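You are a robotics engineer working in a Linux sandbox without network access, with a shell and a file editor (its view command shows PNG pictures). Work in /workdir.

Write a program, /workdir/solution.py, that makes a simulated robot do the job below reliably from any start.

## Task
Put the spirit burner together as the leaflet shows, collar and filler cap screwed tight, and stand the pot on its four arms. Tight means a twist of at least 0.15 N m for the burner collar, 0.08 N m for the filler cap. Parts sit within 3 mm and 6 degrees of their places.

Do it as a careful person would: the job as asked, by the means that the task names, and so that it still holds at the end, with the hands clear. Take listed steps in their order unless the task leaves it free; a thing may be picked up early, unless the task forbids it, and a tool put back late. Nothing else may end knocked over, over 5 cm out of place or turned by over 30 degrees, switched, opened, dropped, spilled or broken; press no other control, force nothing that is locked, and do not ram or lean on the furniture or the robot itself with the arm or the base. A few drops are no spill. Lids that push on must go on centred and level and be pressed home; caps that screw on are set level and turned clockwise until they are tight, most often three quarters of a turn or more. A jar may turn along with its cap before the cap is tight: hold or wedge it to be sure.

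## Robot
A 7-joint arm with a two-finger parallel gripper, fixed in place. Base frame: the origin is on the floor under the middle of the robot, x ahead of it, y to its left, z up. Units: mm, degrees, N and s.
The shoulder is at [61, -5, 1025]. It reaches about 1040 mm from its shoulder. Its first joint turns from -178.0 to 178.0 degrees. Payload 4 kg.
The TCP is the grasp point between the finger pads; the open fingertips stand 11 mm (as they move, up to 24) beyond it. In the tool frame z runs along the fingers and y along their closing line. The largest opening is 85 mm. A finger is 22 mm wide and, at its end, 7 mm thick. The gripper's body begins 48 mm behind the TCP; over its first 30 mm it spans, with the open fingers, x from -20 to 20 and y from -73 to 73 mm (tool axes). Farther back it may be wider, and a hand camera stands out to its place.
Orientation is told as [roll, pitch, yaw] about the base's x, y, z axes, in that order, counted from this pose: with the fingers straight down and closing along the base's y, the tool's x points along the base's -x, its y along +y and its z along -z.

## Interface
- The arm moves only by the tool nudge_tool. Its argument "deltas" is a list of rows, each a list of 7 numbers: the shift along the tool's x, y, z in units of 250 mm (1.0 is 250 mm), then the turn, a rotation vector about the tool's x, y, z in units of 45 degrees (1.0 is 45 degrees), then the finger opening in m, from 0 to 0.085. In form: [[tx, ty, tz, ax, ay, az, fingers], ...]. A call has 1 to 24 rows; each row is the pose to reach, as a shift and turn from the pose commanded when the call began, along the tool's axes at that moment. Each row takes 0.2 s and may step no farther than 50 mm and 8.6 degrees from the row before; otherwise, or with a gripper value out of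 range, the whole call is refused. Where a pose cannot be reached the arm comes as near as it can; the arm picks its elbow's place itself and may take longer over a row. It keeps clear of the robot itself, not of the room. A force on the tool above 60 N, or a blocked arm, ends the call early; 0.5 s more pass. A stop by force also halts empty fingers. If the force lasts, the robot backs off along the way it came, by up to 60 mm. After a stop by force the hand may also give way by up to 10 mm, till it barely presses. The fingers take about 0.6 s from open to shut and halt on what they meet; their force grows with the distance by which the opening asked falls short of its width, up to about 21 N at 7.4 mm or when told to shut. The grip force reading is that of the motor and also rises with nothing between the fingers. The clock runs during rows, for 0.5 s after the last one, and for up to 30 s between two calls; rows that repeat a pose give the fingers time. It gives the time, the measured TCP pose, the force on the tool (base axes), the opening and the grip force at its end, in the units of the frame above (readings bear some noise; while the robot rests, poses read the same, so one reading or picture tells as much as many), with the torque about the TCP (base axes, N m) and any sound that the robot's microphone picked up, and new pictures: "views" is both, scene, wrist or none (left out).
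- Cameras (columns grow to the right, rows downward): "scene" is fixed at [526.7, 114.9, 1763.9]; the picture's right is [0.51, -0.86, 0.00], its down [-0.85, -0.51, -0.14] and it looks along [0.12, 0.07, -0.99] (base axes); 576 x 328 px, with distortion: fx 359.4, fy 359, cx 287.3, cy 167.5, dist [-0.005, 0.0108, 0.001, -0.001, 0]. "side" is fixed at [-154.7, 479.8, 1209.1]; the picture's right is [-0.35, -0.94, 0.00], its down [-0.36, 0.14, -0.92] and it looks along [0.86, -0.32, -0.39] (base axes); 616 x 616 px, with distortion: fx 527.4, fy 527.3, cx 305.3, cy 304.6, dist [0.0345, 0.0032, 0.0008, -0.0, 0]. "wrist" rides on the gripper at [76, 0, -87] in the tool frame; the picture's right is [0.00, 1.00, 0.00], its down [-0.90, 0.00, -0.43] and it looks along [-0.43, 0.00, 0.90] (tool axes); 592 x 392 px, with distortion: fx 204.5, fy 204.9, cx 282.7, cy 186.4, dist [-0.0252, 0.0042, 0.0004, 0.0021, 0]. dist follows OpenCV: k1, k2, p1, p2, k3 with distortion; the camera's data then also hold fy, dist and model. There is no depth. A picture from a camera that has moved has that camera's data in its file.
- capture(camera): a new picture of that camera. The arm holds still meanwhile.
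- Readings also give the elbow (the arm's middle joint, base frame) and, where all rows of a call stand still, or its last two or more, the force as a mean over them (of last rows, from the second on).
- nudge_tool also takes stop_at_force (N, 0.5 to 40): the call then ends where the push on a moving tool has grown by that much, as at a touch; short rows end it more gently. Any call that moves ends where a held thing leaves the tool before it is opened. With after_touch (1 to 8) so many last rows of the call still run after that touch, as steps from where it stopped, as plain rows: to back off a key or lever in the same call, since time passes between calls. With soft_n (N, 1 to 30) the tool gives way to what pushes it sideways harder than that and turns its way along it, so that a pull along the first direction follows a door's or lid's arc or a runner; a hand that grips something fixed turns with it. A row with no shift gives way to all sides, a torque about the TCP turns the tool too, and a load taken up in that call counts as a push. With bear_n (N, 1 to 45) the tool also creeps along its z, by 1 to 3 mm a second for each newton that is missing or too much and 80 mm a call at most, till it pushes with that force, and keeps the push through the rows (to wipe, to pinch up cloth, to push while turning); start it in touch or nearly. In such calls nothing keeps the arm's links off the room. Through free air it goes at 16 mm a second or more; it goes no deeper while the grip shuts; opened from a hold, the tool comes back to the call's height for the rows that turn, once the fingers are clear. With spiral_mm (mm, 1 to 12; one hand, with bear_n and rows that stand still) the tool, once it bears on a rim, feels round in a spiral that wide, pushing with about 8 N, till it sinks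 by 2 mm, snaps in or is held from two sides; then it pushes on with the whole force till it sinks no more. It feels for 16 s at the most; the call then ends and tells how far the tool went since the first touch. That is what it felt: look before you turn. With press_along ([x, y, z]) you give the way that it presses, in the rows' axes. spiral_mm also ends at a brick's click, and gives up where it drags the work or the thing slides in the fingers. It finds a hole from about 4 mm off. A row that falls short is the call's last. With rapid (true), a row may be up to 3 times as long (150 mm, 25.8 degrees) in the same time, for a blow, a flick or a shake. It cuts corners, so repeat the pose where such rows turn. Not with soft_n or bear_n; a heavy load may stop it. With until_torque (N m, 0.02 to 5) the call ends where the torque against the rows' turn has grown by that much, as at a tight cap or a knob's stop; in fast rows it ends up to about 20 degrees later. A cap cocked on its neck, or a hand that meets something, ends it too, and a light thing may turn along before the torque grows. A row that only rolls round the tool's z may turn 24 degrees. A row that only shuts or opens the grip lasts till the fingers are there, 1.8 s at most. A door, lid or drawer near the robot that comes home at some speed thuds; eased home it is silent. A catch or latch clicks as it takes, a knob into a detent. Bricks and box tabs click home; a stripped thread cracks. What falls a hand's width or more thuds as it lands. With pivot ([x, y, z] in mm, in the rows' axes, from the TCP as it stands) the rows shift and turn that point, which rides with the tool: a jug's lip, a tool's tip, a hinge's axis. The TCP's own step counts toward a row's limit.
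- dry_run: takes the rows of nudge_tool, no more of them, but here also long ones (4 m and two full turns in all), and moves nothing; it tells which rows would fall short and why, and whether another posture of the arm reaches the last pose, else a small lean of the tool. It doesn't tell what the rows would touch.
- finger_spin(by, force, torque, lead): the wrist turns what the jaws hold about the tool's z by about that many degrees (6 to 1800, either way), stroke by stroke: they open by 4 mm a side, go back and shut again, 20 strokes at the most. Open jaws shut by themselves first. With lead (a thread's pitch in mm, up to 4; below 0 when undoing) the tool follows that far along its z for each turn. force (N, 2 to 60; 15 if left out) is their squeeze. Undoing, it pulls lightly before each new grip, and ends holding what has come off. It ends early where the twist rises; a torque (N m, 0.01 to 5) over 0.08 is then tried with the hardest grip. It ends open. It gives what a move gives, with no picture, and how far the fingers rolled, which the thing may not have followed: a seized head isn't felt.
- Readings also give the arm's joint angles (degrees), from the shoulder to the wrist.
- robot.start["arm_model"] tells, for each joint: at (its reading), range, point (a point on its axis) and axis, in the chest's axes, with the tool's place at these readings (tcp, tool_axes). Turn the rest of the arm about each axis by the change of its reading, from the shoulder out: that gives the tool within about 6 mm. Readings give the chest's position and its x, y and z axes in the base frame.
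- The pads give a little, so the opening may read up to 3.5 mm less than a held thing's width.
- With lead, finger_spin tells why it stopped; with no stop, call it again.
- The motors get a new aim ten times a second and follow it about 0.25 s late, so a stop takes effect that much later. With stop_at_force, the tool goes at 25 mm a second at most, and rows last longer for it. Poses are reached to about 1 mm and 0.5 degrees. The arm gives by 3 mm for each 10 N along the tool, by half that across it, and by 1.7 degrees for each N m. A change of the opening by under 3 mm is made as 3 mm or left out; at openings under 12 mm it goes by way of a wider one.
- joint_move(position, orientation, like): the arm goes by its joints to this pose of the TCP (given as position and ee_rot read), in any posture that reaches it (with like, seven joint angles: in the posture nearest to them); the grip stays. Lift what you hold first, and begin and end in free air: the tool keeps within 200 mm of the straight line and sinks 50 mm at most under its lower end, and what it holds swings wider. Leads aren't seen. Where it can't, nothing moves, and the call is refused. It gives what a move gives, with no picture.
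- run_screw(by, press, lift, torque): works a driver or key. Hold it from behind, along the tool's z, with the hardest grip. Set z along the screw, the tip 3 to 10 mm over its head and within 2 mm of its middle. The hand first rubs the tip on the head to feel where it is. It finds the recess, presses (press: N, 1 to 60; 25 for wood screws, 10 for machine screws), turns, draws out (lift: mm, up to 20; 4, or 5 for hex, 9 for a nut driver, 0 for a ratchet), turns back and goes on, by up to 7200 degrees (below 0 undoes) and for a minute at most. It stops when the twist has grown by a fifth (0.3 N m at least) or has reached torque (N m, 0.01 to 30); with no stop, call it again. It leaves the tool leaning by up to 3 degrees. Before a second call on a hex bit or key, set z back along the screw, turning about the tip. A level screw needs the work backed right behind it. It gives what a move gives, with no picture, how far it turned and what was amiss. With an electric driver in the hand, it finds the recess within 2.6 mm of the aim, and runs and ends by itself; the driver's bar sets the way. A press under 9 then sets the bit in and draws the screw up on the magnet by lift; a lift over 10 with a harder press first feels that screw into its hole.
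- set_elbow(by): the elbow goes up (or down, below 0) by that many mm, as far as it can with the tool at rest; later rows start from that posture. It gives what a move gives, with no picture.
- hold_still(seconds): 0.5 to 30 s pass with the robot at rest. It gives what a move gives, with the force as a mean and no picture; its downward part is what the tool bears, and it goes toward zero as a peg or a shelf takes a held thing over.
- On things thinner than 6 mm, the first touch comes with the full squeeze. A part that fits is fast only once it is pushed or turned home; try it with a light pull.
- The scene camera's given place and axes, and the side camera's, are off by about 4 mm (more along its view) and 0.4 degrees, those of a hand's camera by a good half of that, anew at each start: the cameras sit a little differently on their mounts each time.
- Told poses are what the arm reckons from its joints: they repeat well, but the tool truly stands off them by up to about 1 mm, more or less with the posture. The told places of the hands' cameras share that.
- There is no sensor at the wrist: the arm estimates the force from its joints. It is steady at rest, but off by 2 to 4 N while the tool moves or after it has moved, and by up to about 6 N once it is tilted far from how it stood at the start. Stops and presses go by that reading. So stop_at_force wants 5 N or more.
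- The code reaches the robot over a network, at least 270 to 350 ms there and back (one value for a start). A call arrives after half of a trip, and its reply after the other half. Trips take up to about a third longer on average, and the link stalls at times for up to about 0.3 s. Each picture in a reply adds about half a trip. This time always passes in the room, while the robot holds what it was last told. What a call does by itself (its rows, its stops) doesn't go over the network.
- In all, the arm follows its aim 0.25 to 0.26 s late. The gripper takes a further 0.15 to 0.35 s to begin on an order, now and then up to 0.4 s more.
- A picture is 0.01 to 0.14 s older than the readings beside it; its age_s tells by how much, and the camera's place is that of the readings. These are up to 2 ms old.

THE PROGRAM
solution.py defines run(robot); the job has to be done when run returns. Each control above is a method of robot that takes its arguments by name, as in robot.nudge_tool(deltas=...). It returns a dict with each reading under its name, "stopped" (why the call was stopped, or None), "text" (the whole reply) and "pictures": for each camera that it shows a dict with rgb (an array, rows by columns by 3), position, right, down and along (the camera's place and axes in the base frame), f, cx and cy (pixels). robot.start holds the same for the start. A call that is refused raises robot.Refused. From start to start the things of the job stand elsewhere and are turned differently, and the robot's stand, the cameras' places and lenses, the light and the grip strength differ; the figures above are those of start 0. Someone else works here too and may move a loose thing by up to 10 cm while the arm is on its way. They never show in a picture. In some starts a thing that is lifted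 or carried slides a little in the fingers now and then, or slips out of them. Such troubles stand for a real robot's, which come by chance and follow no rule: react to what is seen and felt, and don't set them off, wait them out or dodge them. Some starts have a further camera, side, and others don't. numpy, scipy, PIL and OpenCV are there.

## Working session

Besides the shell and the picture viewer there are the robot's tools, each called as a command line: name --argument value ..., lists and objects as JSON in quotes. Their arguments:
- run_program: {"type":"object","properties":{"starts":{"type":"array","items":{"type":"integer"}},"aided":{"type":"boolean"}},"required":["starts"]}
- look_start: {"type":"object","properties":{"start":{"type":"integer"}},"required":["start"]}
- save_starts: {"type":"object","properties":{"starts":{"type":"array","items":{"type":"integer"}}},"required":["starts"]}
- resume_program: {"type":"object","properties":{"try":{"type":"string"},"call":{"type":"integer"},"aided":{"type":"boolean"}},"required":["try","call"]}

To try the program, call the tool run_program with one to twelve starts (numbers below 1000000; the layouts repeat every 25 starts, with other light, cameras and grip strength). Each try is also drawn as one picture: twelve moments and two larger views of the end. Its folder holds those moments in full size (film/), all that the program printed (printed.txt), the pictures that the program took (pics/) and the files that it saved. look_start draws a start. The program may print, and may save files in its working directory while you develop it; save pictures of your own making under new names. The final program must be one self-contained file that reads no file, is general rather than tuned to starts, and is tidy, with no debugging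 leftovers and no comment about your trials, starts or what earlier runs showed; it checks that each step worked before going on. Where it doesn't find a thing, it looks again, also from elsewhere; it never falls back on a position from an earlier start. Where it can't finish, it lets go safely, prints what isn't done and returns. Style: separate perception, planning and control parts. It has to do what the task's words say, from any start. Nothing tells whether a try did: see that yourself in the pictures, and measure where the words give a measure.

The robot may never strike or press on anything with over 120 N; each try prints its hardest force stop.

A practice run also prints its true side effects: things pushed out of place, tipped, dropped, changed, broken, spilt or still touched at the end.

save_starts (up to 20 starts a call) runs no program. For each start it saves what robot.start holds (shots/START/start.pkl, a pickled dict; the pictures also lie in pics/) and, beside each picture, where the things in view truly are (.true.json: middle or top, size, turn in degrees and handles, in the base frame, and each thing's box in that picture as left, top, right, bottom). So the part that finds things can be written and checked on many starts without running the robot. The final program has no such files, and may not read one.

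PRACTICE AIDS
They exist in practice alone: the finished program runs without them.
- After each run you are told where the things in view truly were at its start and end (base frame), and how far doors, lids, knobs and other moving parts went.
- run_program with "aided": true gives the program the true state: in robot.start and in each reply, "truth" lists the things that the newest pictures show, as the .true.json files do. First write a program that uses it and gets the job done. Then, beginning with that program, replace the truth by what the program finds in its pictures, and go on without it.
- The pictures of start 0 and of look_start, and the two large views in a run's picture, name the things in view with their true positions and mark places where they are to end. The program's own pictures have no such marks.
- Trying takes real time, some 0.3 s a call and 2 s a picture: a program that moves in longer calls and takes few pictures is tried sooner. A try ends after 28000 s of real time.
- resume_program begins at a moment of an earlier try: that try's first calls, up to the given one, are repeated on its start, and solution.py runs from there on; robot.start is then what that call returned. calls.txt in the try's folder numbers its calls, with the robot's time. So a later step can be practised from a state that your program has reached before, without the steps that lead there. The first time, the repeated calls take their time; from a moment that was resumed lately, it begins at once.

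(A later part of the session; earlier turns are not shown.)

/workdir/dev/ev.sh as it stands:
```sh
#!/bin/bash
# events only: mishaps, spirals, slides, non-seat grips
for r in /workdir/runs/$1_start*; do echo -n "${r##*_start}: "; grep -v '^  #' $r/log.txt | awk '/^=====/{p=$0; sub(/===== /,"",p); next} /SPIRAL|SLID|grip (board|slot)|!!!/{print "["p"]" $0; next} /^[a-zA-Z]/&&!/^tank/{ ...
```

run_program --starts '[200,201,202,203,204,205,206,207,208,209,210,211]' --aided true

```text
start 200: the program ran to its end; ended at 932 s after 260 calls; force stops 0; side effects: none; picture: runs/022_start200/film.png
truly, at the start (base frame, mm): spirit tank middle [682.0, 272.0, 761.0], turned -45.0 degrees; wick tube middle [502.0, 283.0, 767.0], turned -45.0 degrees; fibre seal middle [490.0, 457.0, 739.0], turned 91.0 degrees; flame crown middle [564.0, 221.0, 743.0], turned 96.0 degrees; wind guard middle [586.0, 486.0, 756.0], turned -68.0 degrees; copper snuffer middle [539.0, 259.0, 757.0], turned -140.0 degrees; pot arm middle [699.0, 122.0, 779.0], turned -135.0 degrees; pot arm middle [726.0, 96.0, 779.0], turned -135.0 degrees; pot arm middle [753.0, 69.0, 779.0], turned -135.0 degrees; pot arm middle [780.0, 42.0, 779.0], turned -135.0 degrees; one cup pot middle [852.0, 173.0, 778.0], turned -37.0 degrees; burner collar middle [557.0, 392.0, 746.0], turned 12.0 degrees; filler cap middle [686.0, 436.0, 747.0], turned 123.0 degrees; small tea glass middle [297.0, 495.0, 764.0], turned -45.0 degrees; small tea glass middle [357.0, 435.0, 764.0], turned -45.0 degrees; small tea glass middle [361.0, 559.0, 764.0], turned -45.0 degrees
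truly, at the end (base frame, mm): spirit tank middle [682.0, 272.0, 761.0], turned -46.0 degrees; wick tube middle [683.0, 272.0, 776.0], turned -61.0 degrees; fibre seal middle [683.0, 272.0, 787.0], turned 69.0 degrees; flame crown middle [683.0, 272.0, 799.0], turned 102.0 degrees; wind guard middle [683.0, 273.0, 788.0], turned -65.0 degrees; copper snuffer middle [712.0, 241.0, 789.0], turned -132.0 degrees; pot arm middle [727.0, 271.0, 788.0], turned -1.0 degrees; pot arm middle [684.0, 317.0, 788.0], turned 89.0 degrees; pot arm middle [682.0, 227.0, 788.0], turned -91.0 degrees; pot arm middle [637.0, 273.0, 788.0], turned 179.0 degrees; one cup pot middle [707.0, 246.0, 866.0], turned -47.0 degrees; burner collar middle [682.0, 272.0, 784.0], turned 20.0 degrees; filler cap middle [651.0, 242.0, 779.0], turned 81.0 degrees; grey work board middle [665.0, 255.0, 731.0], turned -45.0 degrees; wick block middle [502.0, 283.0, 747.0], turned -45.0 degrees; arm rack middle [725.0, 67.0, 749.0], turned -44.0 degrees

start 201: the program ran to its end; ended at 864 s after 247 calls; force stops 0; side effects: none; picture: runs/022_start201/film.png
truly, at the start (base frame, mm): spirit tank middle [494.0, 287.0, 761.0], turned 44.0 degrees; wick tube middle [325.0, 318.0, 767.0], turned -45.0 degrees; fibre seal middle [384.0, 576.0, 734.0], turned -120.0 degrees; flame crown middle [576.0, 408.0, 743.0], turned 118.0 degrees; wind guard middle [417.0, 455.0, 756.0], turned -125.0 degrees; copper snuffer middle [482.0, 496.0, 757.0], turned 115.0 degrees; pot arm middle [523.0, 158.0, 779.0], turned -135.0 degrees; pot arm middle [550.0, 131.0, 779.0], turned -135.0 degrees; pot arm middle [576.0, 104.0, 779.0], turned -135.0 degrees; pot arm middle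 [603.0, 77.0, 779.0], turned -135.0 degrees; one cup pot middle [675.0, 208.0, 778.0], turned -37.0 degrees; burner collar middle [291.0, 392.0, 746.0], turned 29.0 degrees; filler cap middle [356.0, 383.0, 747.0], turned 143.0 degrees; wick block middle [325.0, 318.0, 747.0], turned -45.0 degrees; small tea glass middle [180.0, 470.0, 764.0], turned -45.0 degrees; small tea glass middle [244.0, 534.0, 764.0], turned -45.0 degrees
truly, at the end (base frame, mm): spirit tank middle [494.0, 287.0, 761.0], turned 44.0 degrees; wick tube middle [493.0, 287.0, 776.0], turned -61.0 degrees; fibre seal middle [494.0, 287.0, 787.0], turned -117.0 degrees; flame crown middle [493.0, 287.0, 799.0], turned 162.0 degrees; wind guard middle [494.0, 288.0, 788.0], turned -147.0 degrees; copper snuffer middle [524.0, 317.0, 789.0], turned -88.0 degrees; pot arm middle [493.0, 242.0, 788.0], turned -91.0 degrees; pot arm middle [449.0, 287.0, 788.0], turned 179.0 degrees; pot arm middle [495.0, 332.0, 788.0], turned 89.0 degrees; pot arm middle [539.0, 287.0, 788.0], turned -1.0 degrees; one cup pot middle [520.0, 312.0, 866.0], turned 44.0 degrees; burner collar middle [494.0, 287.0, 784.0], turned -8.0 degrees; filler cap middle [524.0, 256.0, 779.0], turned 68.0 degrees; wick block middle [325.0, 318.0, 747.0], turned -45.0 degrees; grey work board middle [488.0, 290.0, 731.0], turned -45.0 degrees; carrier stem middle [315.0, 598.0, 820.0], turned -45.0 degrees

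start 202: the program ran to its end; ended at 968 s after 270 calls; force stops 0; side effects: none; picture: runs/022_start202/film.png
truly, at the start (base frame, mm): spirit tank middle [543.0, 208.0, 761.0], turned -48.0 degrees; wick tube middle [396.0, 247.0, 767.0], turned -45.0 degrees; fibre seal middle [306.0, 337.0, 739.0], turned -29.0 degrees; flame crown middle [482.0, 330.0, 743.0], turned -144.0 degrees; wind guard middle [457.0, 447.0, 756.0], turned -87.0 degrees; copper snuffer middle [562.0, 390.0, 757.0], turned 141.0 degrees; pot arm middle [593.0, 87.0, 779.0], turned -135.0 degrees; pot arm middle [620.0, 60.0, 779.0], turned -135.0 degrees; pot arm middle [647.0, 33.0, 779.0], turned -135.0 degrees; pot arm middle [674.0, 6.0, 779.0], turned -135.0 degrees; one cup pot middle [781.0, 198.0, 778.0], turned -53.0 degrees; burner collar middle [315.0, 261.0, 746.0], turned -31.0 degrees; filler cap middle [646.0, 126.0, 747.0], turned 21.0 degrees; small tea glass middle [251.0, 400.0, 764.0], turned -45.0 degrees; small tea glass middle [191.0, 460.0, 764.0], turned -45.0 degrees; small tea glass middle [315.0, 463.0, 764.0], turned -45.0 degrees
truly, at the end (base frame, mm): spirit tank middle [544.0, 208.0, 761.0], turned -48.0 degrees; wick tube middle [544.0, 208.0, 776.0], turned -63.0 degrees; fibre seal middle [544.0, 208.0, 787.0], turned -54.0 degrees; flame crown middle [544.0, 208.0, 799.0], turned -151.0 degrees; wind guard middle [544.0, 208.0, 788.0], turned -109.0 degrees; copper snuffer middle [573.0, 176.0, 789.0], turned 159.0 degrees; pot arm middle [541.0, 163.0, 788.0], turned -93.0 degrees; pot arm middle [499.0, 210.0, 788.0], turned 177.0 degrees; pot arm middle [546.0, 253.0, 788.0], turned 87.0 degrees; pot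 arm middle [589.0, 206.0, 788.0], turned -3.0 degrees; one cup pot middle [568.0, 182.0, 866.0], turned -47.0 degrees; burner collar middle [544.0, 208.0, 784.0], turned 46.0 degrees; filler cap middle [512.0, 179.0, 779.0], turned 85.0 degrees; wick block middle [378.0, 258.0, 747.0], turned -31.0 degrees; grey work board middle [559.0, 219.0, 731.0], turned -45.0 degrees; arm rack middle [617.0, 32.0, 749.0], turned -45.0 degrees

start 203: the program ran to its end; ended at 1099 s after 309 calls; force stops 0; side effects: none; picture: runs/022_start203/film.png
truly, at the start (base frame, mm): spirit tank middle [561.0, 350.0, 761.0], turned -50.0 degrees; wick tube middle [361.0, 354.0, 767.0], turned -45.0 degrees; fibre seal middle [411.0, 220.0, 734.0], turned -32.0 degrees; flame crown middle [441.0, 431.0, 743.0], turned -36.0 degrees; wind guard middle [389.0, 556.0, 756.0], turned 157.0 degrees; copper snuffer middle [392.0, 406.0, 757.0], turned -96.0 degrees; pot arm middle [558.0, 193.0, 779.0], turned -135.0 degrees; pot arm middle [585.0, 166.0, 779.0], turned -135.0 degrees; pot arm middle [612.0, 139.0, 779.0], turned -135.0 degrees; pot arm middle [639.0, 113.0, 779.0], turned -135.0 degrees; one cup pot middle [720.0, 235.0, 778.0], turned 34.0 degrees; burner collar middle [229.0, 430.0, 740.0], turned 59.0 degrees; filler cap middle [402.0, 326.0, 747.0], turned 101.0 degrees; small tea glass middle [216.0, 506.0, 764.0], turned -45.0 degrees; wick block middle [361.0, 354.0, 747.0], turned -45.0 degrees; small tea glass middle [279.0, 569.0, 764.0], turned -45.0 degrees
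truly, at the end (base frame, mm): spirit tank middle [562.0, 350.0, 761.0], turned -50.0 degrees; wick tube middle [561.0, 351.0, 776.0], turned -65.0 degrees; fibre seal middle [562.0, 351.0, 787.0], turned 1.0 degrees; flame crown middle [561.0, 350.0, 799.0], turned -50.0 degrees; wind guard middle [562.0, 350.0, 788.0], turned 145.0 degrees; copper snuffer middle [590.0, 318.0, 789.0], turned -19.0 degrees; pot arm middle [558.0, 305.0, 788.0], turned -95.0 degrees; pot arm middle [517.0, 354.0, 788.0], turned 175.0 degrees; pot arm middle [565.0, 395.0, 788.0], turned 85.0 degrees; pot arm middle [607.0, 347.0, 788.0], turned -5.0 degrees; one cup pot middle [585.0, 324.0, 866.0], turned -50.0 degrees; burner collar middle [562.0, 350.0, 784.0], turned 27.0 degrees; filler cap middle [529.0, 323.0, 779.0], turned -113.0 degrees; arm rack middle [583.0, 137.0, 749.0], turned -45.0 degrees; grey work board middle [523.0, 325.0, 731.0], turned -45.0 degrees; burner leaflet middle [746.0, 544.0, 858.0], turned -55.0 degrees

start 204: the program ran to its end; ended at 931 s after 264 calls; force stops 0; side effects: none; picture: runs/022_start204/film.png
truly, at the start (base frame, mm): spirit tank middle [523.0, 270.0, 761.0], turned 47.0 degrees; wick tube middle [361.0, 283.0, 767.0], turned -45.0 degrees; fibre seal middle [296.0, 280.0, 739.0], turned 168.0 degrees; flame crown middle [509.0, 424.0, 743.0], turned -101.0 degrees; wind guard middle [351.0, 395.0, 756.0], turned -61.0 degrees; copper snuffer middle [655.0, 330.0, 757.0], turned 75.0 degrees; pot arm middle [558.0, 122.0, 779.0], turned -135.0 degrees; pot arm middle [585.0, 96.0, 779.0], turned -135.0 degrees; pot arm middle [612.0, 69.0, 779.0], turned -135.0 degrees; pot arm middle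 [639.0, 42.0, 779.0], turned -135.0 degrees; one cup pot middle [664.0, 181.0, 778.0], turned 30.0 degrees; burner collar middle [409.0, 555.0, 740.0], turned 41.0 degrees; filler cap middle [564.0, 413.0, 747.0], turned 66.0 degrees; small tea glass middle [216.0, 435.0, 764.0], turned -45.0 degrees; small tea glass middle [279.0, 499.0, 764.0], turned -45.0 degrees; carrier stem middle [350.0, 562.0, 820.0], turned -45.0 degrees
truly, at the end (base frame, mm): spirit tank middle [523.0, 270.0, 761.0], turned 47.0 degrees; wick tube middle [523.0, 270.0, 776.0], turned -58.0 degrees; fibre seal middle [523.0, 270.0, 787.0], turned 154.0 degrees; flame crown middle [524.0, 270.0, 799.0], turned -111.0 degrees; wind guard middle [523.0, 270.0, 788.0], turned -84.0 degrees; copper snuffer middle [553.0, 302.0, 789.0], turned -54.0 degrees; pot arm middle [525.0, 225.0, 788.0], turned -88.0 degrees; pot arm middle [478.0, 268.0, 788.0], turned -178.0 degrees; pot arm middle [522.0, 315.0, 788.0], turned 92.0 degrees; pot arm middle [568.0, 271.0, 788.0], turned 2.0 degrees; one cup pot middle [548.0, 296.0, 866.0], turned 47.0 degrees; burner collar middle [523.0, 270.0, 784.0], turned 55.0 degrees; filler cap middle [555.0, 241.0, 779.0], turned -17.0 degrees; arm rack middle [582.0, 67.0, 749.0], turned -45.0 degrees; grey work board middle [523.0, 255.0, 731.0], turned -45.0 degrees; burner leaflet middle [754.0, 446.0, 858.0], turned -49.0 degrees

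start 205: the program ran to its end; ended at 846 s after 262 calls; force stops 0; side effects: none; picture: runs/022_start205/film.png
truly, at the start (base frame, mm): spirit tank middle [576.0, 237.0, 761.0], turned -45.0 degrees; wick tube middle [396.0, 247.0, 767.0], turned -45.0 degrees; fibre seal middle [473.0, 139.0, 739.0], turned 56.0 degrees; flame crown middle [499.0, 332.0, 743.0], turned -96.0 degrees; wind guard middle [470.0, 450.0, 756.0], turned -33.0 degrees; copper snuffer middle [686.0, 320.0, 745.0], turned -100.0 degrees; pot arm middle [593.0, 87.0, 779.0], turned -135.0 degrees; pot arm middle [620.0, 60.0, 779.0], turned -135.0 degrees; pot arm middle [647.0, 33.0, 779.0], turned -135.0 degrees; pot arm middle [674.0, 6.0, 779.0], turned -135.0 degrees; one cup pot middle [776.0, 191.0, 778.0], turned 148.0 degrees; burner collar middle [307.0, 366.0, 741.0], turned 51.0 degrees; filler cap middle [618.0, 435.0, 735.0], turned 119.0 degrees; arm rack middle [619.0, 32.0, 749.0], turned -45.0 degrees; grey work board middle [559.0, 219.0, 731.0], turned -45.0 degrees; wick block middle [396.0, 247.0, 747.0], turned -45.0 degrees
truly, at the end (base frame, mm): spirit tank middle [576.0, 237.0, 761.0], turned -45.0 degrees; wick tube middle [576.0, 237.0, 776.0], turned -60.0 degrees; fibre seal middle [576.0, 237.0, 787.0], turned 63.0 degrees; flame crown middle [576.0, 238.0, 799.0], turned -115.0 degrees; wind guard middle [470.0, 450.0, 756.0], turned -33.0 degrees; copper snuffer middle [686.0, 320.0, 745.0], turned -100.0 degrees; pot arm middle [594.0, 87.0, 779.0], turned -135.0 degrees; pot arm middle [620.0, 60.0, 779.0], turned -135.0 degrees; pot arm middle [647.0, 34.0, 779.0], turned -135.0 degrees; pot arm middle [674.0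, 7.0, 779.0], turned -135.0 degrees; one cup pot middle [776.0, 191.0, 778.0], turned 148.0 degrees; burner collar middle [576.0, 237.0, 784.0], turned 39.0 degrees; filler cap middle [452.0, 325.0, 747.0], turned 73.0 degrees; grey work board middle [559.0, 219.0, 731.0], turned -45.0 degrees; burner leaflet middle [831.0, 415.0, 858.0], turned -47.0 degrees; arm rack middle [619.0, 32.0, 749.0], turned -45.0 degrees

start 206: the program ran to its end; ended at 1122 s after 316 calls; force stops 0; side effects: none; picture: runs/022_start206/film.png
truly, at the start (base frame, mm): spirit tank middle [612.0, 202.0, 761.0], turned -45.0 degrees; wick tube middle [431.0, 212.0, 767.0], turned -45.0 degrees; fibre seal middle [358.0, 238.0, 739.0], turned -128.0 degrees; flame crown middle [551.0, 325.0, 743.0], turned 66.0 degrees; wind guard middle [532.0, 455.0, 756.0], turned -32.0 degrees; copper snuffer middle [647.0, 342.0, 757.0], turned 78.0 degrees; pot arm middle [629.0, 52.0, 779.0], turned -135.0 degrees; pot arm middle [656.0, 25.0, 779.0], turned -135.0 degrees; pot arm middle [682.0, -2.0, 779.0], turned -135.0 degrees; pot arm middle [709.0, -29.0, 779.0], turned -135.0 degrees; one cup pot middle [752.0, 118.0, 778.0], turned -159.0 degrees; burner collar middle [539.0, 100.0, 746.0], turned -117.0 degrees; filler cap middle [602.0, 409.0, 735.0], turned -43.0 degrees; arm rack middle [654.0, -4.0, 749.0], turned -45.0 degrees
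truly, at the end (base frame, mm): spirit tank middle [612.0, 201.0, 761.0], turned -45.0 degrees; wick tube middle [612.0, 201.0, 776.0], turned -61.0 degrees; fibre seal middle [612.0, 201.0, 787.0], turned -140.0 degrees; flame crown middle [612.0, 201.0, 799.0], turned 54.0 degrees; wind guard middle [612.0, 202.0, 788.0], turned -62.0 degrees; copper snuffer middle [643.0, 171.0, 789.0], turned -156.0 degrees; pot arm middle [612.0, 156.0, 788.0], turned -90.0 degrees; pot arm middle [567.0, 201.0, 788.0], turned -180.0 degrees; pot arm middle [657.0, 202.0, 788.0], turned 0.0 degrees; pot arm middle [612.0, 246.0, 788.0], turned 90.0 degrees; one cup pot middle [637.0, 176.0, 866.0], turned -45.0 degrees; burner collar middle [612.0, 201.0, 784.0], turned -112.0 degrees; filler cap middle [581.0, 171.0, 779.0], turned 66.0 degrees; arm rack middle [653.0, -4.0, 749.0], turned -45.0 degrees; grey work board middle [594.0, 184.0, 731.0], turned -45.0 degrees; wick block middle [431.0, 212.0, 747.0], turned -45.0 degrees

start 207: the program ran to its end; ended at 892 s after 248 calls; force stops 0; side effects: none; picture: runs/022_start207/film.png
truly, at the start (base frame, mm): spirit tank middle [584.0, 344.0, 761.0], turned 40.0 degrees; wick tube middle [396.0, 318.0, 767.0], turned -45.0 degrees; fibre seal middle [350.0, 407.0, 739.0], turned 54.0 degrees; flame crown middle [506.0, 460.0, 743.0], turned -149.0 degrees; wind guard middle [436.0, 477.0, 756.0], turned -132.0 degrees; copper snuffer middle [637.0, 192.0, 757.0], turned -70.0 degrees; pot arm middle [593.0, 158.0, 779.0], turned -135.0 degrees; pot arm middle [620.0, 131.0, 779.0], turned -135.0 degrees; pot arm middle [647.0, 104.0, 779.0], turned -135.0 degrees; pot arm middle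 [674.0, 77.0, 779.0], turned -135.0 degrees; one cup pot middle [754.0, 248.0, 778.0], turned -62.0 degrees; burner collar middle [314.0, 445.0, 741.0], turned 127.0 degrees; filler cap middle [569.0, 519.0, 735.0], turned -3.0 degrees; wick block middle [396.0, 318.0, 747.0], turned -45.0 degrees; grey work board middle [559.0, 290.0, 731.0], turned -45.0 degrees; arm rack middle [619.0, 103.0, 749.0], turned -45.0 degrees
truly, at the end (base frame, mm): spirit tank middle [584.0, 344.0, 761.0], turned 37.0 degrees; wick tube middle [584.0, 344.0, 776.0], turned -54.0 degrees; fibre seal middle [583.0, 344.0, 787.0], turned 34.0 degrees; flame crown middle [584.0, 344.0, 799.0], turned -167.0 degrees; wind guard middle [584.0, 343.0, 788.0], turned -137.0 degrees; copper snuffer middle [619.0, 370.0, 789.0], turned -76.0 degrees; pot arm middle [577.0, 299.0, 788.0], turned -98.0 degrees; pot arm middle [539.0, 350.0, 788.0], turned 172.0 degrees; pot arm middle [590.0, 388.0, 788.0], turned 82.0 degrees; pot arm middle [628.0, 337.0, 788.0], turned -8.0 degrees; one cup pot middle [612.0, 366.0, 866.0], turned 36.0 degrees; burner collar middle [584.0, 344.0, 784.0], turned 104.0 degrees; filler cap middle [609.0, 309.0, 779.0], turned 37.0 degrees; grey work board middle [559.0, 290.0, 731.0], turned -45.0 degrees; burner leaflet middle [792.0, 529.0, 858.0], turned -56.0 degrees; arm rack middle [618.0, 102.0, 749.0], turned -45.0 degrees

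start 208: the program ran to its end; ended at 403 s after 145 calls; force stops 0; side effects: none; picture: runs/022_start208/film.png
truly, at the start (base frame, mm): spirit tank middle [541.0, 343.0, 761.0], turned -45.0 degrees; wick tube middle [361.0, 354.0, 767.0], turned -45.0 degrees; fibre seal middle [394.0, 271.0, 739.0], turned 162.0 degrees; flame crown middle [479.0, 241.0, 743.0], turned 91.0 degrees; wind guard middle [419.0, 493.0, 756.0], turned -81.0 degrees; copper snuffer middle [694.0, 395.0, 737.0], turned -31.0 degrees; pot arm middle [558.0, 193.0, 779.0], turned -135.0 degrees; pot arm middle [585.0, 166.0, 779.0], turned -135.0 degrees; pot arm middle [612.0, 139.0, 779.0], turned -135.0 degrees; pot arm middle [639.0, 113.0, 779.0], turned -135.0 degrees; one cup pot middle [711.0, 244.0, 778.0], turned -37.0 degrees; burner collar middle [304.0, 457.0, 746.0], turned 15.0 degrees; filler cap middle [460.0, 416.0, 747.0], turned 132.0 degrees; arm rack middle [583.0, 138.0, 749.0], turned -45.0 degrees; dry tag middle [798.0, -76.0, 767.0], turned 45.0 degrees
truly, at the end (base frame, mm): spirit tank middle [541.0, 343.0, 761.0], turned -45.0 degrees; wick tube middle [361.0, 354.0, 767.0], turned -45.0 degrees; fibre seal middle [394.0, 271.0, 739.0], turned 162.0 degrees; flame crown middle [479.0, 241.0, 743.0], turned 91.0 degrees; wind guard middle [419.0, 493.0, 756.0], turned -81.0 degrees; copper snuffer middle [694.0, 395.0, 737.0], turned -31.0 degrees; pot arm middle [558.0, 193.0, 779.0], turned -135.0 degrees; pot arm middle [585.0, 166.0, 779.0], turned -135.0 degrees; pot arm middle [612.0, 139.0, 779.0], turned -135.0 degrees; pot arm middle [639.0, 113.0, 779.0], turned -135.0 degrees; one cup pot middle [711.0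, 244.0, 778.0], turned -37.0 degrees; burner collar middle [304.0, 457.0, 746.0], turned 15.0 degrees; filler cap middle [460.0, 416.0, 747.0], turned 132.0 degrees; arm rack middle [583.0, 138.0, 749.0], turned -45.0 degrees; grey work board middle [523.0, 325.0, 731.0], turned -45.0 degrees; drying towel middle [926.0, 166.0, 758.0], its own corners [[910.0, 38.0, 744.0], [900.0, 133.0, 731.0], [1020.0, 189.0, 754.0], [823.0, 233.0, 773.0]], 22% lying open

start 209: the program ran to its end; ended at 903 s after 247 calls; force stops 0; side effects: none; picture: runs/022_start209/film.png
truly, at the start (base frame, mm): spirit tank middle [541.0, 343.0, 761.0], turned -45.0 degrees; wick tube middle [361.0, 354.0, 767.0], turned -45.0 degrees; fibre seal middle [424.0, 243.0, 739.0], turned 169.0 degrees; flame crown middle [574.0, 511.0, 731.0], turned -105.0 degrees; wind guard middle [444.0, 585.0, 756.0], turned 48.0 degrees; copper snuffer middle [410.0, 402.0, 757.0], turned -71.0 degrees; pot arm middle [558.0, 193.0, 779.0], turned -135.0 degrees; pot arm middle [585.0, 166.0, 779.0], turned -135.0 degrees; pot arm middle [612.0, 139.0, 779.0], turned -135.0 degrees; pot arm middle [639.0, 113.0, 779.0], turned -135.0 degrees; one cup pot middle [704.0, 284.0, 778.0], turned 51.0 degrees; burner collar middle [422.0, 455.0, 746.0], turned -160.0 degrees; filler cap middle [537.0, 541.0, 735.0], turned 62.0 degrees; wick block middle [361.0, 354.0, 747.0], turned -45.0 degrees; grey work board middle [523.0, 325.0, 731.0], turned -45.0 degrees; small tea glass middle [216.0, 506.0, 764.0], turned -45.0 degrees
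truly, at the end (base frame, mm): spirit tank middle [541.0, 343.0, 761.0], turned -45.0 degrees; wick tube middle [541.0, 343.0, 776.0], turned -60.0 degrees; fibre seal middle [542.0, 343.0, 787.0], turned 171.0 degrees; flame crown middle [542.0, 342.0, 799.0], turned -71.0 degrees; wind guard middle [542.0, 343.0, 788.0], turned 61.0 degrees; copper snuffer middle [572.0, 312.0, 789.0], turned -88.0 degrees; pot arm middle [541.0, 298.0, 788.0], turned -90.0 degrees; pot arm middle [496.0, 343.0, 788.0], turned 180.0 degrees; pot arm middle [542.0, 388.0, 788.0], turned 90.0 degrees; pot arm middle [586.0, 343.0, 788.0], turned 0.0 degrees; one cup pot middle [567.0, 318.0, 866.0], turned -45.0 degrees; burner collar middle [541.0, 343.0, 784.0], turned -176.0 degrees; filler cap middle [511.0, 313.0, 779.0], turned 41.0 degrees; grey work board middle [523.0, 325.0, 731.0], turned -45.0 degrees; burner leaflet middle [710.0, 595.0, 858.0], turned -50.0 degrees; wick block middle [361.0, 354.0, 747.0], turned -45.0 degrees

start 210: the program ran to its end; ended at 879 s after 250 calls; force stops 0; side effects: none; picture: runs/022_start210/film.png
truly, at the start (base frame, mm): spirit tank middle [612.0, 202.0, 761.0], turned -45.0 degrees; wick tube middle [431.0, 212.0, 767.0], turned -45.0 degrees; fibre seal middle [376.0, 354.0, 734.0], turned -120.0 degrees; flame crown middle [504.0, 148.0, 743.0], turned 160.0 degrees; wind guard middle [512.0, 366.0, 756.0], turned -98.0 degrees; copper snuffer middle [650.0, 363.0, 745.0], turned -26.0 degrees; pot arm middle [629.0, 52.0, 779.0], turned -135.0 degrees; pot arm middle [656.0, 25.0, 779.0], turned -135.0 degrees; pot arm middle [682.0, -2.0, 779.0], turned -135.0 degrees; pot arm middle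 [709.0, -29.0, 779.0], turned -135.0 degrees; one cup pot middle [780.0, 97.0, 778.0], turned -128.0 degrees; burner collar middle [540.0, 93.0, 746.0], turned -135.0 degrees; filler cap middle [771.0, 243.0, 735.0], turned -167.0 degrees; arm rack middle [654.0, -4.0, 749.0], turned -45.0 degrees; dry tag middle [868.0, -218.0, 767.0], turned 45.0 degrees
truly, at the end (base frame, mm): spirit tank middle [612.0, 202.0, 761.0], turned -45.0 degrees; wick tube middle [613.0, 202.0, 776.0], turned -60.0 degrees; fibre seal middle [612.0, 202.0, 787.0], turned -111.0 degrees; flame crown middle [612.0, 201.0, 799.0], turned 159.0 degrees; wind guard middle [612.0, 201.0, 788.0], turned -71.0 degrees; copper snuffer middle [643.0, 171.0, 789.0], turned 73.0 degrees; pot arm middle [612.0, 157.0, 788.0], turned -90.0 degrees; pot arm middle [567.0, 202.0, 788.0], turned -180.0 degrees; pot arm middle [612.0, 247.0, 788.0], turned 90.0 degrees; pot arm middle [657.0, 202.0, 788.0], turned 0.0 degrees; one cup pot middle [637.0, 177.0, 866.0], turned -45.0 degrees; burner collar middle [612.0, 202.0, 784.0], turned -41.0 degrees; filler cap middle [582.0, 171.0, 779.0], turned 159.0 degrees; arm rack middle [653.0, -4.0, 749.0], turned -46.0 degrees; grey work board middle [594.0, 184.0, 731.0], turned -45.0 degrees; wick block middle [432.0, 212.0, 747.0], turned -45.0 degrees

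start 211: the program ran to its end; ended at 1378 s after 365 calls; force stops 0; side effects: none; picture: runs/022_start211/film.png
truly, at the start (base frame, mm): spirit tank middle [541.0, 343.0, 761.0], turned -45.0 degrees; wick tube middle [361.0, 354.0, 767.0], turned -45.0 degrees; fibre seal middle [345.0, 296.0, 739.0], turned -77.0 degrees; flame crown middle [409.0, 395.0, 743.0], turned -118.0 degrees; wind guard middle [450.0, 548.0, 756.0], turned 19.0 degrees; copper snuffer middle [496.0, 466.0, 757.0], turned -125.0 degrees; pot arm middle [558.0, 193.0, 779.0], turned -135.0 degrees; pot arm middle [585.0, 166.0, 779.0], turned -135.0 degrees; pot arm middle [612.0, 139.0, 779.0], turned -135.0 degrees; pot arm middle [639.0, 113.0, 779.0], turned -135.0 degrees; one cup pot middle [692.0, 278.0, 778.0], turned -122.0 degrees; burner collar middle [277.0, 479.0, 740.0], turned -105.0 degrees; filler cap middle [651.0, 433.0, 735.0], turned 100.0 degrees; arm rack middle [583.0, 138.0, 749.0], turned -45.0 degrees; dry tag middle [798.0, -76.0, 767.0], turned 45.0 degrees; clean tag middle [826.0, -105.0, 767.0], turned 45.0 degrees
truly, at the end (base frame, mm): spirit tank middle [541.0, 343.0, 761.0], turned -45.0 degrees; wick tube middle [541.0, 343.0, 776.0], turned -61.0 degrees; fibre seal middle [541.0, 343.0, 787.0], turned -84.0 degrees; flame crown middle [541.0, 343.0, 799.0], turned -132.0 degrees; wind guard middle [541.0, 343.0, 788.0], turned -1.0 degrees; copper snuffer middle [571.0, 313.0, 789.0], turned -132.0 degrees; pot arm middle [541.0, 298.0, 788.0], turned -90.0 degrees; pot arm middle [496.0, 343.0, 788.0], turned 180.0 degrees; pot arm middle [541.0, 388.0, 788.0], turned 90.0 degrees; pot arm middle [586.0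, 343.0, 788.0], turned 0.0 degrees; one cup pot middle [799.0, 259.0, 749.0], turned -125.0 degrees; burner collar middle [541.0, 343.0, 784.0], turned -110.0 degrees; filler cap middle [510.0, 313.0, 779.0], turned 89.0 degrees; drying towel middle [926.0, 166.0, 758.0], its own corners [[910.0, 38.0, 744.0], [900.0, 133.0, 731.0], [1020.0, 189.0, 754.0], [823.0, 233.0, 773.0]], 22% lying open; linen tray middle [905.0, 116.0, 745.0], turned -45.0 degrees; arm rack middle [582.0, 137.0, 749.0], turned -45.0 degrees
```

```bash
cd /workdir; dev/ev.sh 022 1800
```

```text
200: wind guard: stopped in row 10: the held thing left the tool; the commanded pose is now the measured one;wind guard: it does not sit in its place;The burner is together and the pot stands on it.;real 2483;

201: [fibre seal] grip board [10.59 . 22.32] 127.50 21 35;The burner is together and the pot stands on it.;real 2396;

202: burner collar: stopped in row 16: the held thing left the tool; the commanded pose is now the measured one;burner collar: it does not sit in its place;[burner collar] grip board [8.69 . 24.96] 105.00 31.50 45.50;[copper snuffer] SLID 3;The burner is together and the pot stands on it.;real 2593;

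203: [fibre seal] grip board [10.93 . 18.62] 105.00 21 35;[burner collar] grip board [6.36 . 27.5] 135.00 31.50 45.50;burner collar: stopped in row 12: the held thing left the tool; the commanded pose is now the measured one;burner collar: it does not sit in its place;pot arm 2: stopped in row 5: the held thing left the tool; the commanded pose is now the measured one;pot arm 2: it does not sit in its place;pot: stopped in row 11: the held thing left the tool; the commanded pose is now the measured one;pot: it does not sit in its place;The burner is together and the pot stands on it.;real 2853;

204: [burner collar] grip board [8.31 . 17.69] 67.50 31.50 45.50;[burner collar] grip board [5.48 . 28.27] 142.50 31.50 45.50;The burner is together and the pot stands on it.;real 2530;

205: [burner collar] grip board [6.36 . 27.5] 135.00 31.50 45.50;[filler cap] grip board [6.93 . 15.07] 45.00 21 35;[filler cap] grip board [-7.77 . 27.97] 127.50 21 35;filler cap: the arm fell short;[filler cap] stock: snuffer err [.4 -.1 9.2] tilt 2/0 !!! MISSING [];4 filler cap: the arm fell short;Stopped: the filler cap could not be put in its place. Not done: filler cap, wind guard, copper snuffer, pot a;real 2072;

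206: [filler cap] grip board [-10.77 . 14.53] 52.50 21 35;[filler cap] SLID 3;[filler cap] grip board [-7.77 . 27.97] 127.50 21 35;pot arm 1: stopped in row 6: the held thing left the tool; the commanded pose is now the measured one;pot arm 1: it does not sit in its place;[pot arm 2] grip board [-76.35 . 3.4] 105.00 4 18;[pot arm 3] hand truth err [1.8 -.9 6.6] tilt 0/2 !!!;[pot arm 3] SPIRAL [3.43 -.1 24.11];[pot arm 3] hand truth err [6.8 -.7 6.2] tilt 0/13 !!!;[pot arm 3] SPIRAL [-2.01 -5.79 1.4];pot arm 3: it does not sit in its place;The burner is together and the pot stands on it.;real 2995;

207: [burner collar] grip board [6.36 . 27.5] 135.00 31.50 45.50;The burner is together and the pot stands on it.;real 2497;

208: wick tube: the arm fell short;[wick tube] stock: guard err [-137.7 -178.6 -1.4] tilt 87/0 !!! MISSING [];3 wick tube: the arm fell short;[wick tube] stock: guard err [2.7 2.4 16.3] tilt 83/0 !!! MISSING [];2 wick tube: the arm fell short;Stopped: the wick tube could not be put in its place. Not done: wick tube, fibre seal, burner collar, flame cr;real 948;

209: [fibre seal] SLID 2;[filler cap] grip board [-10.9 . 30.49] 150.00 21 35;The burner is together and the pot stands on it.;real 2571;

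210: [fibre seal] grip board [10.85 . 21.87] 112.50 21 35;[filler cap] SLID 5;The burner is together and the pot stands on it.;real 2430;

211: [burner collar] grip board [6.36 . 27.5] 135.00 31.50 45.50;burner collar: stopped in row 11: the held thing left the tool; the commanded pose is now the measured one;burner collar: it does not sit in its place;pot: stopped in row 7: the held thing left the tool; the commanded pose is now the measured one;pot: it does not sit in its place;[pot] stock: pot err [. -.1 10.6] tilt 94/93 !!! MISSING [];[pot] FOUND pot err [-4.4 .8 4.4] tilt 90/93 !!! .62 .42;pot: there is no room to grip it;[pot] FOUND pot err [41.9 58.1 -.4] tilt 93/93 !!! .67 .38;pot: there is no room to grip it;[pot] grip board [-64.43 . -14.43] 60.00 55 63;pot: the fingers did not close on it;pot: there is no room to grip it;[pot] grip board [-64.43 . -14.43] 60.00 55 63;pot: the fingers did not close on it;Stopped: the pot could not be put in its place. Not done: pot;real 3371;
```

```bash
cd /workdir; cat dev/l.sh; grep -n "" runs/022_start208/log.txt | cut -c1-260 | sed -n 14,50p
```

```text
#!/bin/bash
# usage: l.sh RUN 'from-pattern' nlines : calls, shortened
sed -n "/$2/,\$p" /workdir/runs/$1/log.txt | tail -n +${4:-1} | head -${3:-30} | sed -E "s/\[(-?[0-9]+, ){6}-?[0-9]+\]//; s/\{'stop_at_force': ([0-9]+)\}/f\1/; s/\{'bear_n[^}]*\}/spiral/; s/\{'by[^}]*\}//; s/; the commanded pose is now the measured one//; s/: the force on the tool changed by as much as was asked/ force/; s/nudge //; s/, / /g; s/  */ /g; s/\b0\././g" | cut -c1-${5:-190}
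14:  #12 24s nudge 7  [338.8, 298.4, 946.7] [0.2, 0.8, -135.3] F [-2.1, -2.1, 0.0] [0.29, -0.24, -0.14] w 85.30 0.10 [176, -48, 91, 104, 50, 79, -51]  pic12 out of reach, approached as far as the arm can: row 1 (row 1: joint 1 at its end (1 is at the shoulder)
15:  #13 25s nudge 7  [340.4, 299.6, 947.5] [-0.3, 1.1, -135.3] F [-3.0, -1.8, -0.1] [0.28, -0.28, -0.17] w 85.30 0.00 [175, -49, 91, 104, 50, 79, -51]  pic13 out of reach, approached as far as the arm can: row 1 (row 1: joint 1 at its end (1 is at the shoulde
16:  #14 27s nudge 6  [344.3, 301.4, 948.4] [-0.3, 1.0, -135.3] F [-4.3, -1.4, 0.7] [0.1, -0.58, -0.1] w 85.30 0.00 [176, -49, 91, 104, 50, 79, -50]  pic14 out of reach, approached as far as the arm can: row 1 (row 1: joint 1 at its end (1 is at the shoulder);
17:  #15 28s nudge 6  [347.1, 303.0, 948.7] [-0.7, 1.4, -135.8] F [-4.4, -1.0, 1.0] [0.05, -0.58, -0.13] w 85.30 0.10 [175, -49, 91, 103, 50, 79, -50]  pic15 out of reach, approached as far as the arm can: row 1 (row 1: joint 1 at its end (1 is at the shoulder
18:  #16 30s nudge 8  [435.4, 303.4, 948.6] [-0.3, 1.3, -135.4] F [-3.5, -1.4, 1.3] [0.01, -0.34, -0.21] w 85.30 0.00 [175, -55, 93, 90, 56, 86, -39]  pic16 out of reach, approached as far as the arm can: row 3 (row 3: joint 1 at its end (1 is at the shoulder)
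19:  #17 31s nudge 6  [449.6, 303.3, 948.8] [-0.3, 1.3, -135.4] F [-2.8, -3.1, 1.2] [0.28, -0.25, -0.18] w 85.30 0.10 [176, -58, 92, 88, 58, 88, -38]  pic17 out of reach, approached as far as the arm can: row 1 (row 1: joint 1 at its end (1 is at the shoulder)
20:  #18 34s nudge 8  [655.2, 228.7, 946.6] [1.1, 3.2, -135.0] F [-2.6, -1.3, 0.1] [0.12, -0.22, 0.09] w 85.30 0.10 [175, -67, 95, 54, 70, 97, -5]  pic18 out of reach, approached as far as the arm can: row 6 (row 6: joint 1 at its end (1 is at the shoulder); s
21:  #19 35s nudge 3  [658.4, 227.7, 947.0] [1.1, 3.2, -135.0] F [-3.2, -0.6, 0.6] [0.02, -0.4, 0.01] w 85.30 0.10 [176, -67, 95, 53, 70, 97, -4]  pic19 out of reach, approached as far as the arm can: row 1 (row 1: joint 1 at its end (1 is at the shoulder); sh
22:   tank moved [-0.33  0.22  0.  ] -0.15 0.72
23:   stock:  MISSING []
24:===== wick tube
25:  #20 54s nudge 8  [425.4, 287.6, 818.7] [0.2, 0.2, -120.0] F [-3.3, -1.3, 1.5] [0.1, -0.31, -0.04] w 85.30 0.00 [175, -70, 96, 103, 72, 80, -35]  pic20
26:  #21 56s nudge 5  [420.2, 291.2, 819.4] [0.0, 0.3, -118.7] F [-2.6, -2.3, -0.1] [0.22, -0.35, -0.23] w 85.30 0.00 [175, -74, 91, 103, 75, 85, -36]  pic21 out of reach, approached as far as the arm can: row 1 (row 1: joint 1 at its end (1 is at the shoulder
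27:  #22 57s nudge 5  [420.2, 291.1, 819.4] [0.0, 0.3, -118.7] F [-2.6, -2.3, -0.1] [0.23, -0.35, -0.23] w 85.30 0.00 [175, -74, 91, 103, 75, 85, -36]  pic22 out of reach, approached as far as the arm can: row 1 (row 1: joint 1 at its end (1 is at the shoulder
28:  #23 60s nudge 9  [397.4, 287.1, 818.8] [0.2, 0.1, -59.9] F [-2.0, -1.9, 0.5] [0.24, -0.2, -0.02] w 85.30 0.10 [175, -70, 94, 107, 72, 80, 20]  pic23
29:   FOUND wick tube err [-2.5 -1.3 -3. ] tilt 1/0 1.00 0.65
30:   grip seat [ 0.   0.  59.5] 180.00 12 26
31:  #24 64s nudge 3  [397.3, 287.1, 818.7] [0.2, 0.1, -60.0] F [-2.2, -1.8, 0.4] [0.24, -0.22, -0.02] w 25.60 0.00 [175, -70, 94, 107, 72, 80, 20]  pic24 out of reach, approached as far as the arm can: row 1 (row 1: joint 1 at its end (1 is at the shoulder); 
32:  #25 65s nudge 3  [397.2, 287.2, 819.7] [0.2, 0.1, -60.0] F [-2.4, -2.4, 0.5] [0.3, -0.25, -0.07] w 25.60 0.10 [175, -70, 94, 107, 72, 80, 20]  pic25 out of reach, approached as far as the arm can: row 1 (row 1: joint 1 at its end (1 is at the shoulder); s
33:wick tube: the arm fell short
34:===== wick tube
35:  #26 67s nudge 6  [397.5, 287.4, 863.4] [0.2, 0.1, -60.0] F [-2.9, -2.2, -0.4] [0.25, -0.38, -0.18] w 25.60 0.00 [175, -66, 91, 104, 67, 83, 22]  
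36:  #27 70s nudge 10  [660.4, 36.4, 945.8] [0.0, 0.0, -109.3] F [-4.3, -0.6, 0.5] [-0.1, -0.63, -0.02] w 85.30 0.10 [155, -65, 96, 60, 65, 98, 35]  pic26
37:  #28 72s nudge 5  [534.4, 160.7, 946.7] [0.1, 0.0, -109.3] F [-1.4, -2.0, 0.8] [0.17, -0.22, -0.07] w 85.30 0.00 [158, -59, 92, 86, 59, 91, 7]  pic27
38:  #29 74s nudge 5  [408.4, 285.2, 946.0] [0.2, 0.0, -109.8] F [-1.2, -1.6, 1.6] [0.04, -0.09, -0.09] w 85.30 0.10 [173, -53, 93, 96, 53, 84, -16]  pic28
39:  #30 75s nudge 5  [393.2, 299.7, 946.7] [-0.2, 0.4, -109.8] F [-1.6, -1.8, 0.2] [0.22, -0.11, 0.02] w 85.30 0.00 [175, -55, 90, 96, 55, 86, -21]  pic29 out of reach, approached as far as the arm can: row 1 (row 1: joint 1 at its end (1 is at the shoulder);
40:  #31 77s nudge 5  [393.4, 300.3, 947.0] [-0.2, 0.4, -109.8] F [-2.1, -1.1, 0.6] [0.12, -0.36, -0.17] w 85.30 0.00 [175, -53, 92, 96, 53, 84, -19]  pic30 out of reach, approached as far as the arm can: row 1 (row 1: joint 1 at its end (1 is at the shoulder)
41:  #32 78s nudge 8  [394.5, 301.0, 946.9] [0.2, 0.7, -110.3] F [-3.3, -0.9, 0.3] [0.17, -0.44, -0.27] w 85.30 0.10 [175, -54, 91, 97, 55, 85, -20]  pic31 out of reach, approached as far as the arm can: row 1 (row 1: joint 1 at its end (1 is at the shoulder);
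42:  #33 79s nudge 8  [395.4, 302.3, 947.1] [0.2, 0.6, -110.3] F [-2.9, -1.2, 0.5] [0.13, -0.36, -0.24] w 85.30 0.20 [176, -54, 91, 96, 55, 85, -20]  pic32 out of reach, approached as far as the arm can: row 1 (row 1: joint 1 at its end (1 is at the shoulder);
43:  #34 80s nudge 6  [396.7, 303.1, 947.5] [-0.1, 1.1, -110.8] F [-2.8, -0.9, 0.6] [0.15, -0.33, -0.1] w 85.30 0.10 [175, -54, 91, 96, 55, 84, -20]  pic33 out of reach, approached as far as the arm can: row 1 (row 1: joint 1 at its end (1 is at the shoulder);
44:  #35 82s nudge 6  [398.6, 303.2, 947.6] [-0.1, 1.1, -110.9] F [-3.4, -0.7, 1.9] [0.05, -0.45, -0.1] w 85.30 0.20 [175, -54, 91, 96, 55, 85, -20]  pic34 out of reach, approached as far as the arm can: row 1 (row 1: joint 1 at its end (1 is at the shoulder);
45:  #36 83s nudge 7  [410.2, 304.6, 948.9] [-0.1, 1.2, -112.1] F [-4.1, -1.5, 1.7] [-0.02, -0.38, 0.05] w 85.30 0.10 [175, -55, 91, 94, 56, 86, -20]  pic35 out of reach, approached as far as the arm can: row 1 (row 1: joint 1 at its end (1 is at the shoulder)
46:  #37 84s nudge 7  [428.2, 304.7, 948.2] [-0.1, 1.5, -113.9] F [-2.5, -0.9, 0.3] [0.11, -0.23, -0.13] w 85.30 0.00 [175, -56, 91, 92, 57, 87, -20]  pic36 out of reach, approached as far as the arm can: row 1 (row 1: joint 1 at its end (1 is at the shoulder)
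47:  #38 87s nudge 10  [704.1, 224.9, 947.5] [5.2, 8.4, -129.9] F [-4.1, -3.2, 0.7] [0.44, -0.42, -0.06] w 85.30 0.10 [175, -67, 96, 51, 74, 91, 3]  pic37 out of reach, approached as far as the arm can: row 8 (row 8: joint 1 at its end (1 is at the shoulder); 
48:  #39 88s nudge 3  [707.2, 222.6, 947.6] [5.2, 8.4, -130.3] F [-4.3, -3.5, 0.4] [0.44, -0.55, 0.01] w 85.30 0.00 [175, -68, 96, 50, 74, 91, 3]  pic38 out of reach, approached as far as the arm can: row 1 (row 1: joint 1 at its end (1 is at the shoulder); sh
49:   tank moved [1.53 0.91 0.  ] -0.14 0.77
50:   stock: guard err [-137.7 -178.6   -1.4] tilt 87/0 !!! MISSING []
```

```bash
cd /workdir; n=$(grep -n "fell short" runs/022_start205/log.txt | head -1 | cut -d: -f1); cut -c1-260 runs/022_start205/log.txt | sed -n $((n-14)),$((n+22))p
```

```text
  #132 465s nudge 5  [434.9, 322.9, 792.1] [-0.3, 42.5, -150.3] F [-0.1, -1.3, 3.1] [-0.03, 0.19, 0.22] w 30.80 0.10 [25, 48, -31, 135, -36, -52, 28]  
===== filler cap
  #133 469s nudge 8  [493.7, 356.6, 803.0] [-0.1, 0.1, -149.7] F [-0.1, -1.5, 1.5] [0.1, -0.16, -0.02] w 84.70 0.10 [17, 57, -44, 79, -138, -61, 142]  pic59
  #134 471s nudge 5  [343.3, 328.4, 803.3] [0.1, -0.1, -119.9] F [1.0, 0.2, 1.2] [-0.01, -0.08, -0.02] w 84.70 0.10 [17, 48, -52, 106, -131, -51, 147]  pic60
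  #135 474s nudge 9  [395.5, 239.2, 803.6] [0.1, 0.0, 179.9] F [0.5, -0.4, 0.9] [0.02, -0.06, -0.04] w 84.70 0.00 [10, 41, -38, 111, -143, -41, 110]  pic61
   FOUND filler cap err [-0.3  0.1 -0.4] tilt 0/0 0.89 0.88
   grip seat [ 0.   0.  31.8] 180.00 21 35
  #136 478s nudge 4  [468.1, 342.8, 802.3] [0.3, 0.0, -172.8] F [0.4, -1.3, 0.1] [0.17, -0.1, -0.03] w 35.30 0.10 [19, 52, -39, 85, -143, -56, 119]  pic62
   still [-0.06 -0.04 -0.  ] 0.88
  #137 481s nudge 8 {'stop_at_force': 8} [468.9, 342.4, 768.4] [0.3, 0.1, -172.9] F [-0.1, -1.0, 0.8] [0.08, -0.1, -0.01] w 35.30 0.00 [19, 55, -38, 86, -140, -52, 117]  
  #138 483s nudge 3  [468.9, 342.3, 768.6] [-0.2, 0.3, -172.9] F [-0.18, -0.45, 1.38] [-0.08, -0.08, 0.04] w 20.60 23.30 [19, 55, -38, 87, -140, -52, 117]  
  #139 485s nudge 5  [468.4, 341.8, 798.8] [-0.2, 0.2, -172.9] F [-0.3, -0.9, -0.5] [0.12, -0.13, -0.08] w 20.60 22.80 [18, 52, -39, 86, -143, -55, 119]  
  #140 489s nudge 18  [528.8, 236.3, 857.0] [0.2, -0.1, -105.0] F [1.0, 0.9, 0.3] [-0.15, 0.12, -0.05] w 20.60 22.60 [-4, 88, -112, 84, -89, -112, 175]  pic63 out of reach, approached as far as the arm can: row 13 (row 13: joint 7 at its end (1 is at the shoul
  #141 491s nudge 7  [528.6, 236.5, 856.9] [0.2, -0.2, -104.5] F [0.9, 0.5, 0.7] [-0.13, 0.05, -0.06] w 20.60 22.50 [-4, 88, -112, 84, -89, -112, 175]  pic64 out of reach, approached as far as the arm can: row 2 (row 2: joint 7 at its end (1 is at the shoulder
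filler cap: the arm fell short
===== filler cap
  #142 492s nudge 2  [528.3, 236.6, 866.6] [0.2, -0.2, -104.5] F [1.2, 0.2, -0.7] [-0.04, 0.1, -0.04] w 20.60 22.60 [-4, 88, -114, 84, -89, -114, 175]  
  #143 495s nudge 9  [452.1, 325.8, 793.5] [-0.2, 0.3, -90.1] F [1.9, -0.2, 1.2] [0.04, 0.14, -0.11] w 20.60 22.80 [4, 88, -99, 91, -92, -99, 175]  pic65
   hand truth err [ 0.  -0.3 -0.3] tilt 0/0
  #144 498s nudge 8 {'stop_at_force': 8} [453.1, 325.0, 774.8] [-0.2, 0.2, -90.1] F [1.1, -0.5, 0.3] [0.11, 0.01, 0.03] w 20.60 23.20 [4, 89, -98, 91, -91, -98, 175]  
  #145 500s nudge 7 {'stop_at_force': 7} [452.9, 325.4, 768.5] [-0.2, 0.3, -90.1] F [1.2, 0.1, 1.4] [0.01, 0.06, 0.07] w 20.60 23.40 [4, 90, -97, 91, -90, -97, 175]  
  #146 502s nudge 3  [452.9, 325.4, 768.5] [-0.2, 0.2, -90.1] F [1.14, -0.09, 1.07] [0.02, 0.06, 0.07] w 30.80 0.10 [4, 90, -97, 91, -90, -97, 175]  
  #147 504s nudge 5  [453.0, 325.2, 802.8] [-0.2, 0.2, -90.1] F [0.2, 0.0, 0.1] [0.0, -0.03, -0.08] w 30.80 0.10 [4, 87, -100, 90, -93, -99, 175]  
  #148 505s nudge 12  [464.2, 306.1, 808.5] [0.0, 0.1, -91.4] F [0.9, -0.1, -0.1] [0.01, -0.03, 0.03] w 85.00 0.00 [4, 94, -111, 91, -86, -111, 175]  pic66 out of reach, approached as far as the arm can: row 1 (row 1: joint 7 at its end (1 is at the shoulder);
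  #149 507s nudge 12  [467.0, 301.1, 809.7] [0.0, 0.1, -91.9] F [0.7, 0.9, 1.3] [-0.19, 0.08, -0.03] w 85.00 0.00 [3, 94, -111, 91, -86, -111, 175]  pic67 out of reach, approached as far as the arm can: row 1 (row 1: joint 7 at its end (1 is at the shoulder); 
  #150 508s nudge 8  [481.1, 265.0, 828.2] [-0.1, 0.1, -94.7] F [-0.1, 0.1, 0.9] [-0.05, -0.25, -0.07] w 85.00 0.10 [-2, 92, -111, 92, -89, -111, 176]  pic68 out of reach, approached as far as the arm can: row 2 (row 2: joint 7 at its end (1 is at the shoulder
  #151 510s nudge 7  [492.3, 234.8, 846.0] [-0.2, -0.2, -97.5] F [0.5, 0.4, 1.4] [0.0, -0.09, -0.02] w 85.00 0.00 [-4, 93, -117, 92, -88, -117, 175]  pic69 out of reach, approached as far as the arm can: row 1 (row 1: joint 6, 7 at its end (1 is at the shoulde
  #152 511s nudge 4  [441.9, 181.5, 950.1] [0.1, 0.1, -109.8] F [0.4, 0.2, 0.5] [-0.03, 0.07, 0.04] w 85.00 0.10 [-16, 69, -107, 98, -114, -103, 163]  pic70
  #153 513s nudge 5  [316.6, 306.9, 950.1] [0.1, 0.0, -109.8] F [-0.2, -0.3, -0.7] [0.1, -0.15, -0.02] w 85.00 0.10 [4, 62, -102, 102, -120, -95, 139]  pic71
  #154 516s nudge 6  [437.7, 472.8, 948.7] [0.1, -0.1, -134.9] F [0.0, 0.0, 1.2] [-0.02, -0.05, 0.01] w 85.00 0.10 [28, 67, -87, 55, -111, -101, 141]  pic72
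  #155 518s nudge 5  [563.1, 347.4, 949.9] [0.1, 0.0, -134.9] F [0.8, 0.2, 1.0] [-0.1, 0.14, 0.09] w 85.00 0.10 [12, 67, -87, 53, -110, -101, 159]  pic73
  #156 520s nudge 5  [652.5, 258.4, 949.0] [0.0, 0.1, -134.9] F [-0.6, 0.4, -0.6] [0.01, -0.22, -0.05] w 85.00 0.00 [8, 76, -109, 41, -85, -113, 175]  pic74 out of reach, approached as far as the arm can: row 3 (row 3: joint 7 at its end (1 is at the shoulder)
  #157 522s nudge 3  [653.6, 256.7, 948.9] [0.0, 0.1, -135.0] F [-0.4, -0.1, 0.0] [0.07, -0.19, -0.05] w 85.00 0.10 [7, 76, -109, 41, -85, -113, 176]  pic75 out of reach, approached as far as the arm can: row 1 (row 1: joint 7 at its end (1 is at the shoulder)
  #158 523s nudge 6  [656.3, 252.4, 948.1] [-0.1, 0.0, -135.5] F [0.0, 0.0, -0.4] [0.0, -0.06, 0.1] w 85.00 0.10 [7, 76, -108, 40, -85, -112, 176]  pic76 out of reach, approached as far as the arm can: row 1 (row 1: joint 7 at its end (1 is at the shoulder); s
  #159 524s nudge 6  [658.2, 249.0, 947.9] [0.2, 0.7, -135.5] F [0.7, -0.9, 0.3] [0.08, -0.01, -0.06] w 85.00 0.10 [6, 76, -109, 42, -85, -112, 175]  pic77 out of reach, approached as far as the arm can: row 1 (row 1: joint 7 at its end (1 is at the shoulder);
   tank moved [ 0.27  0.43 -0.  ] -0.00 0.79
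   stock: snuffer err [ 0.4 -0.1  9.2] tilt 2/0 !!! MISSING []
```

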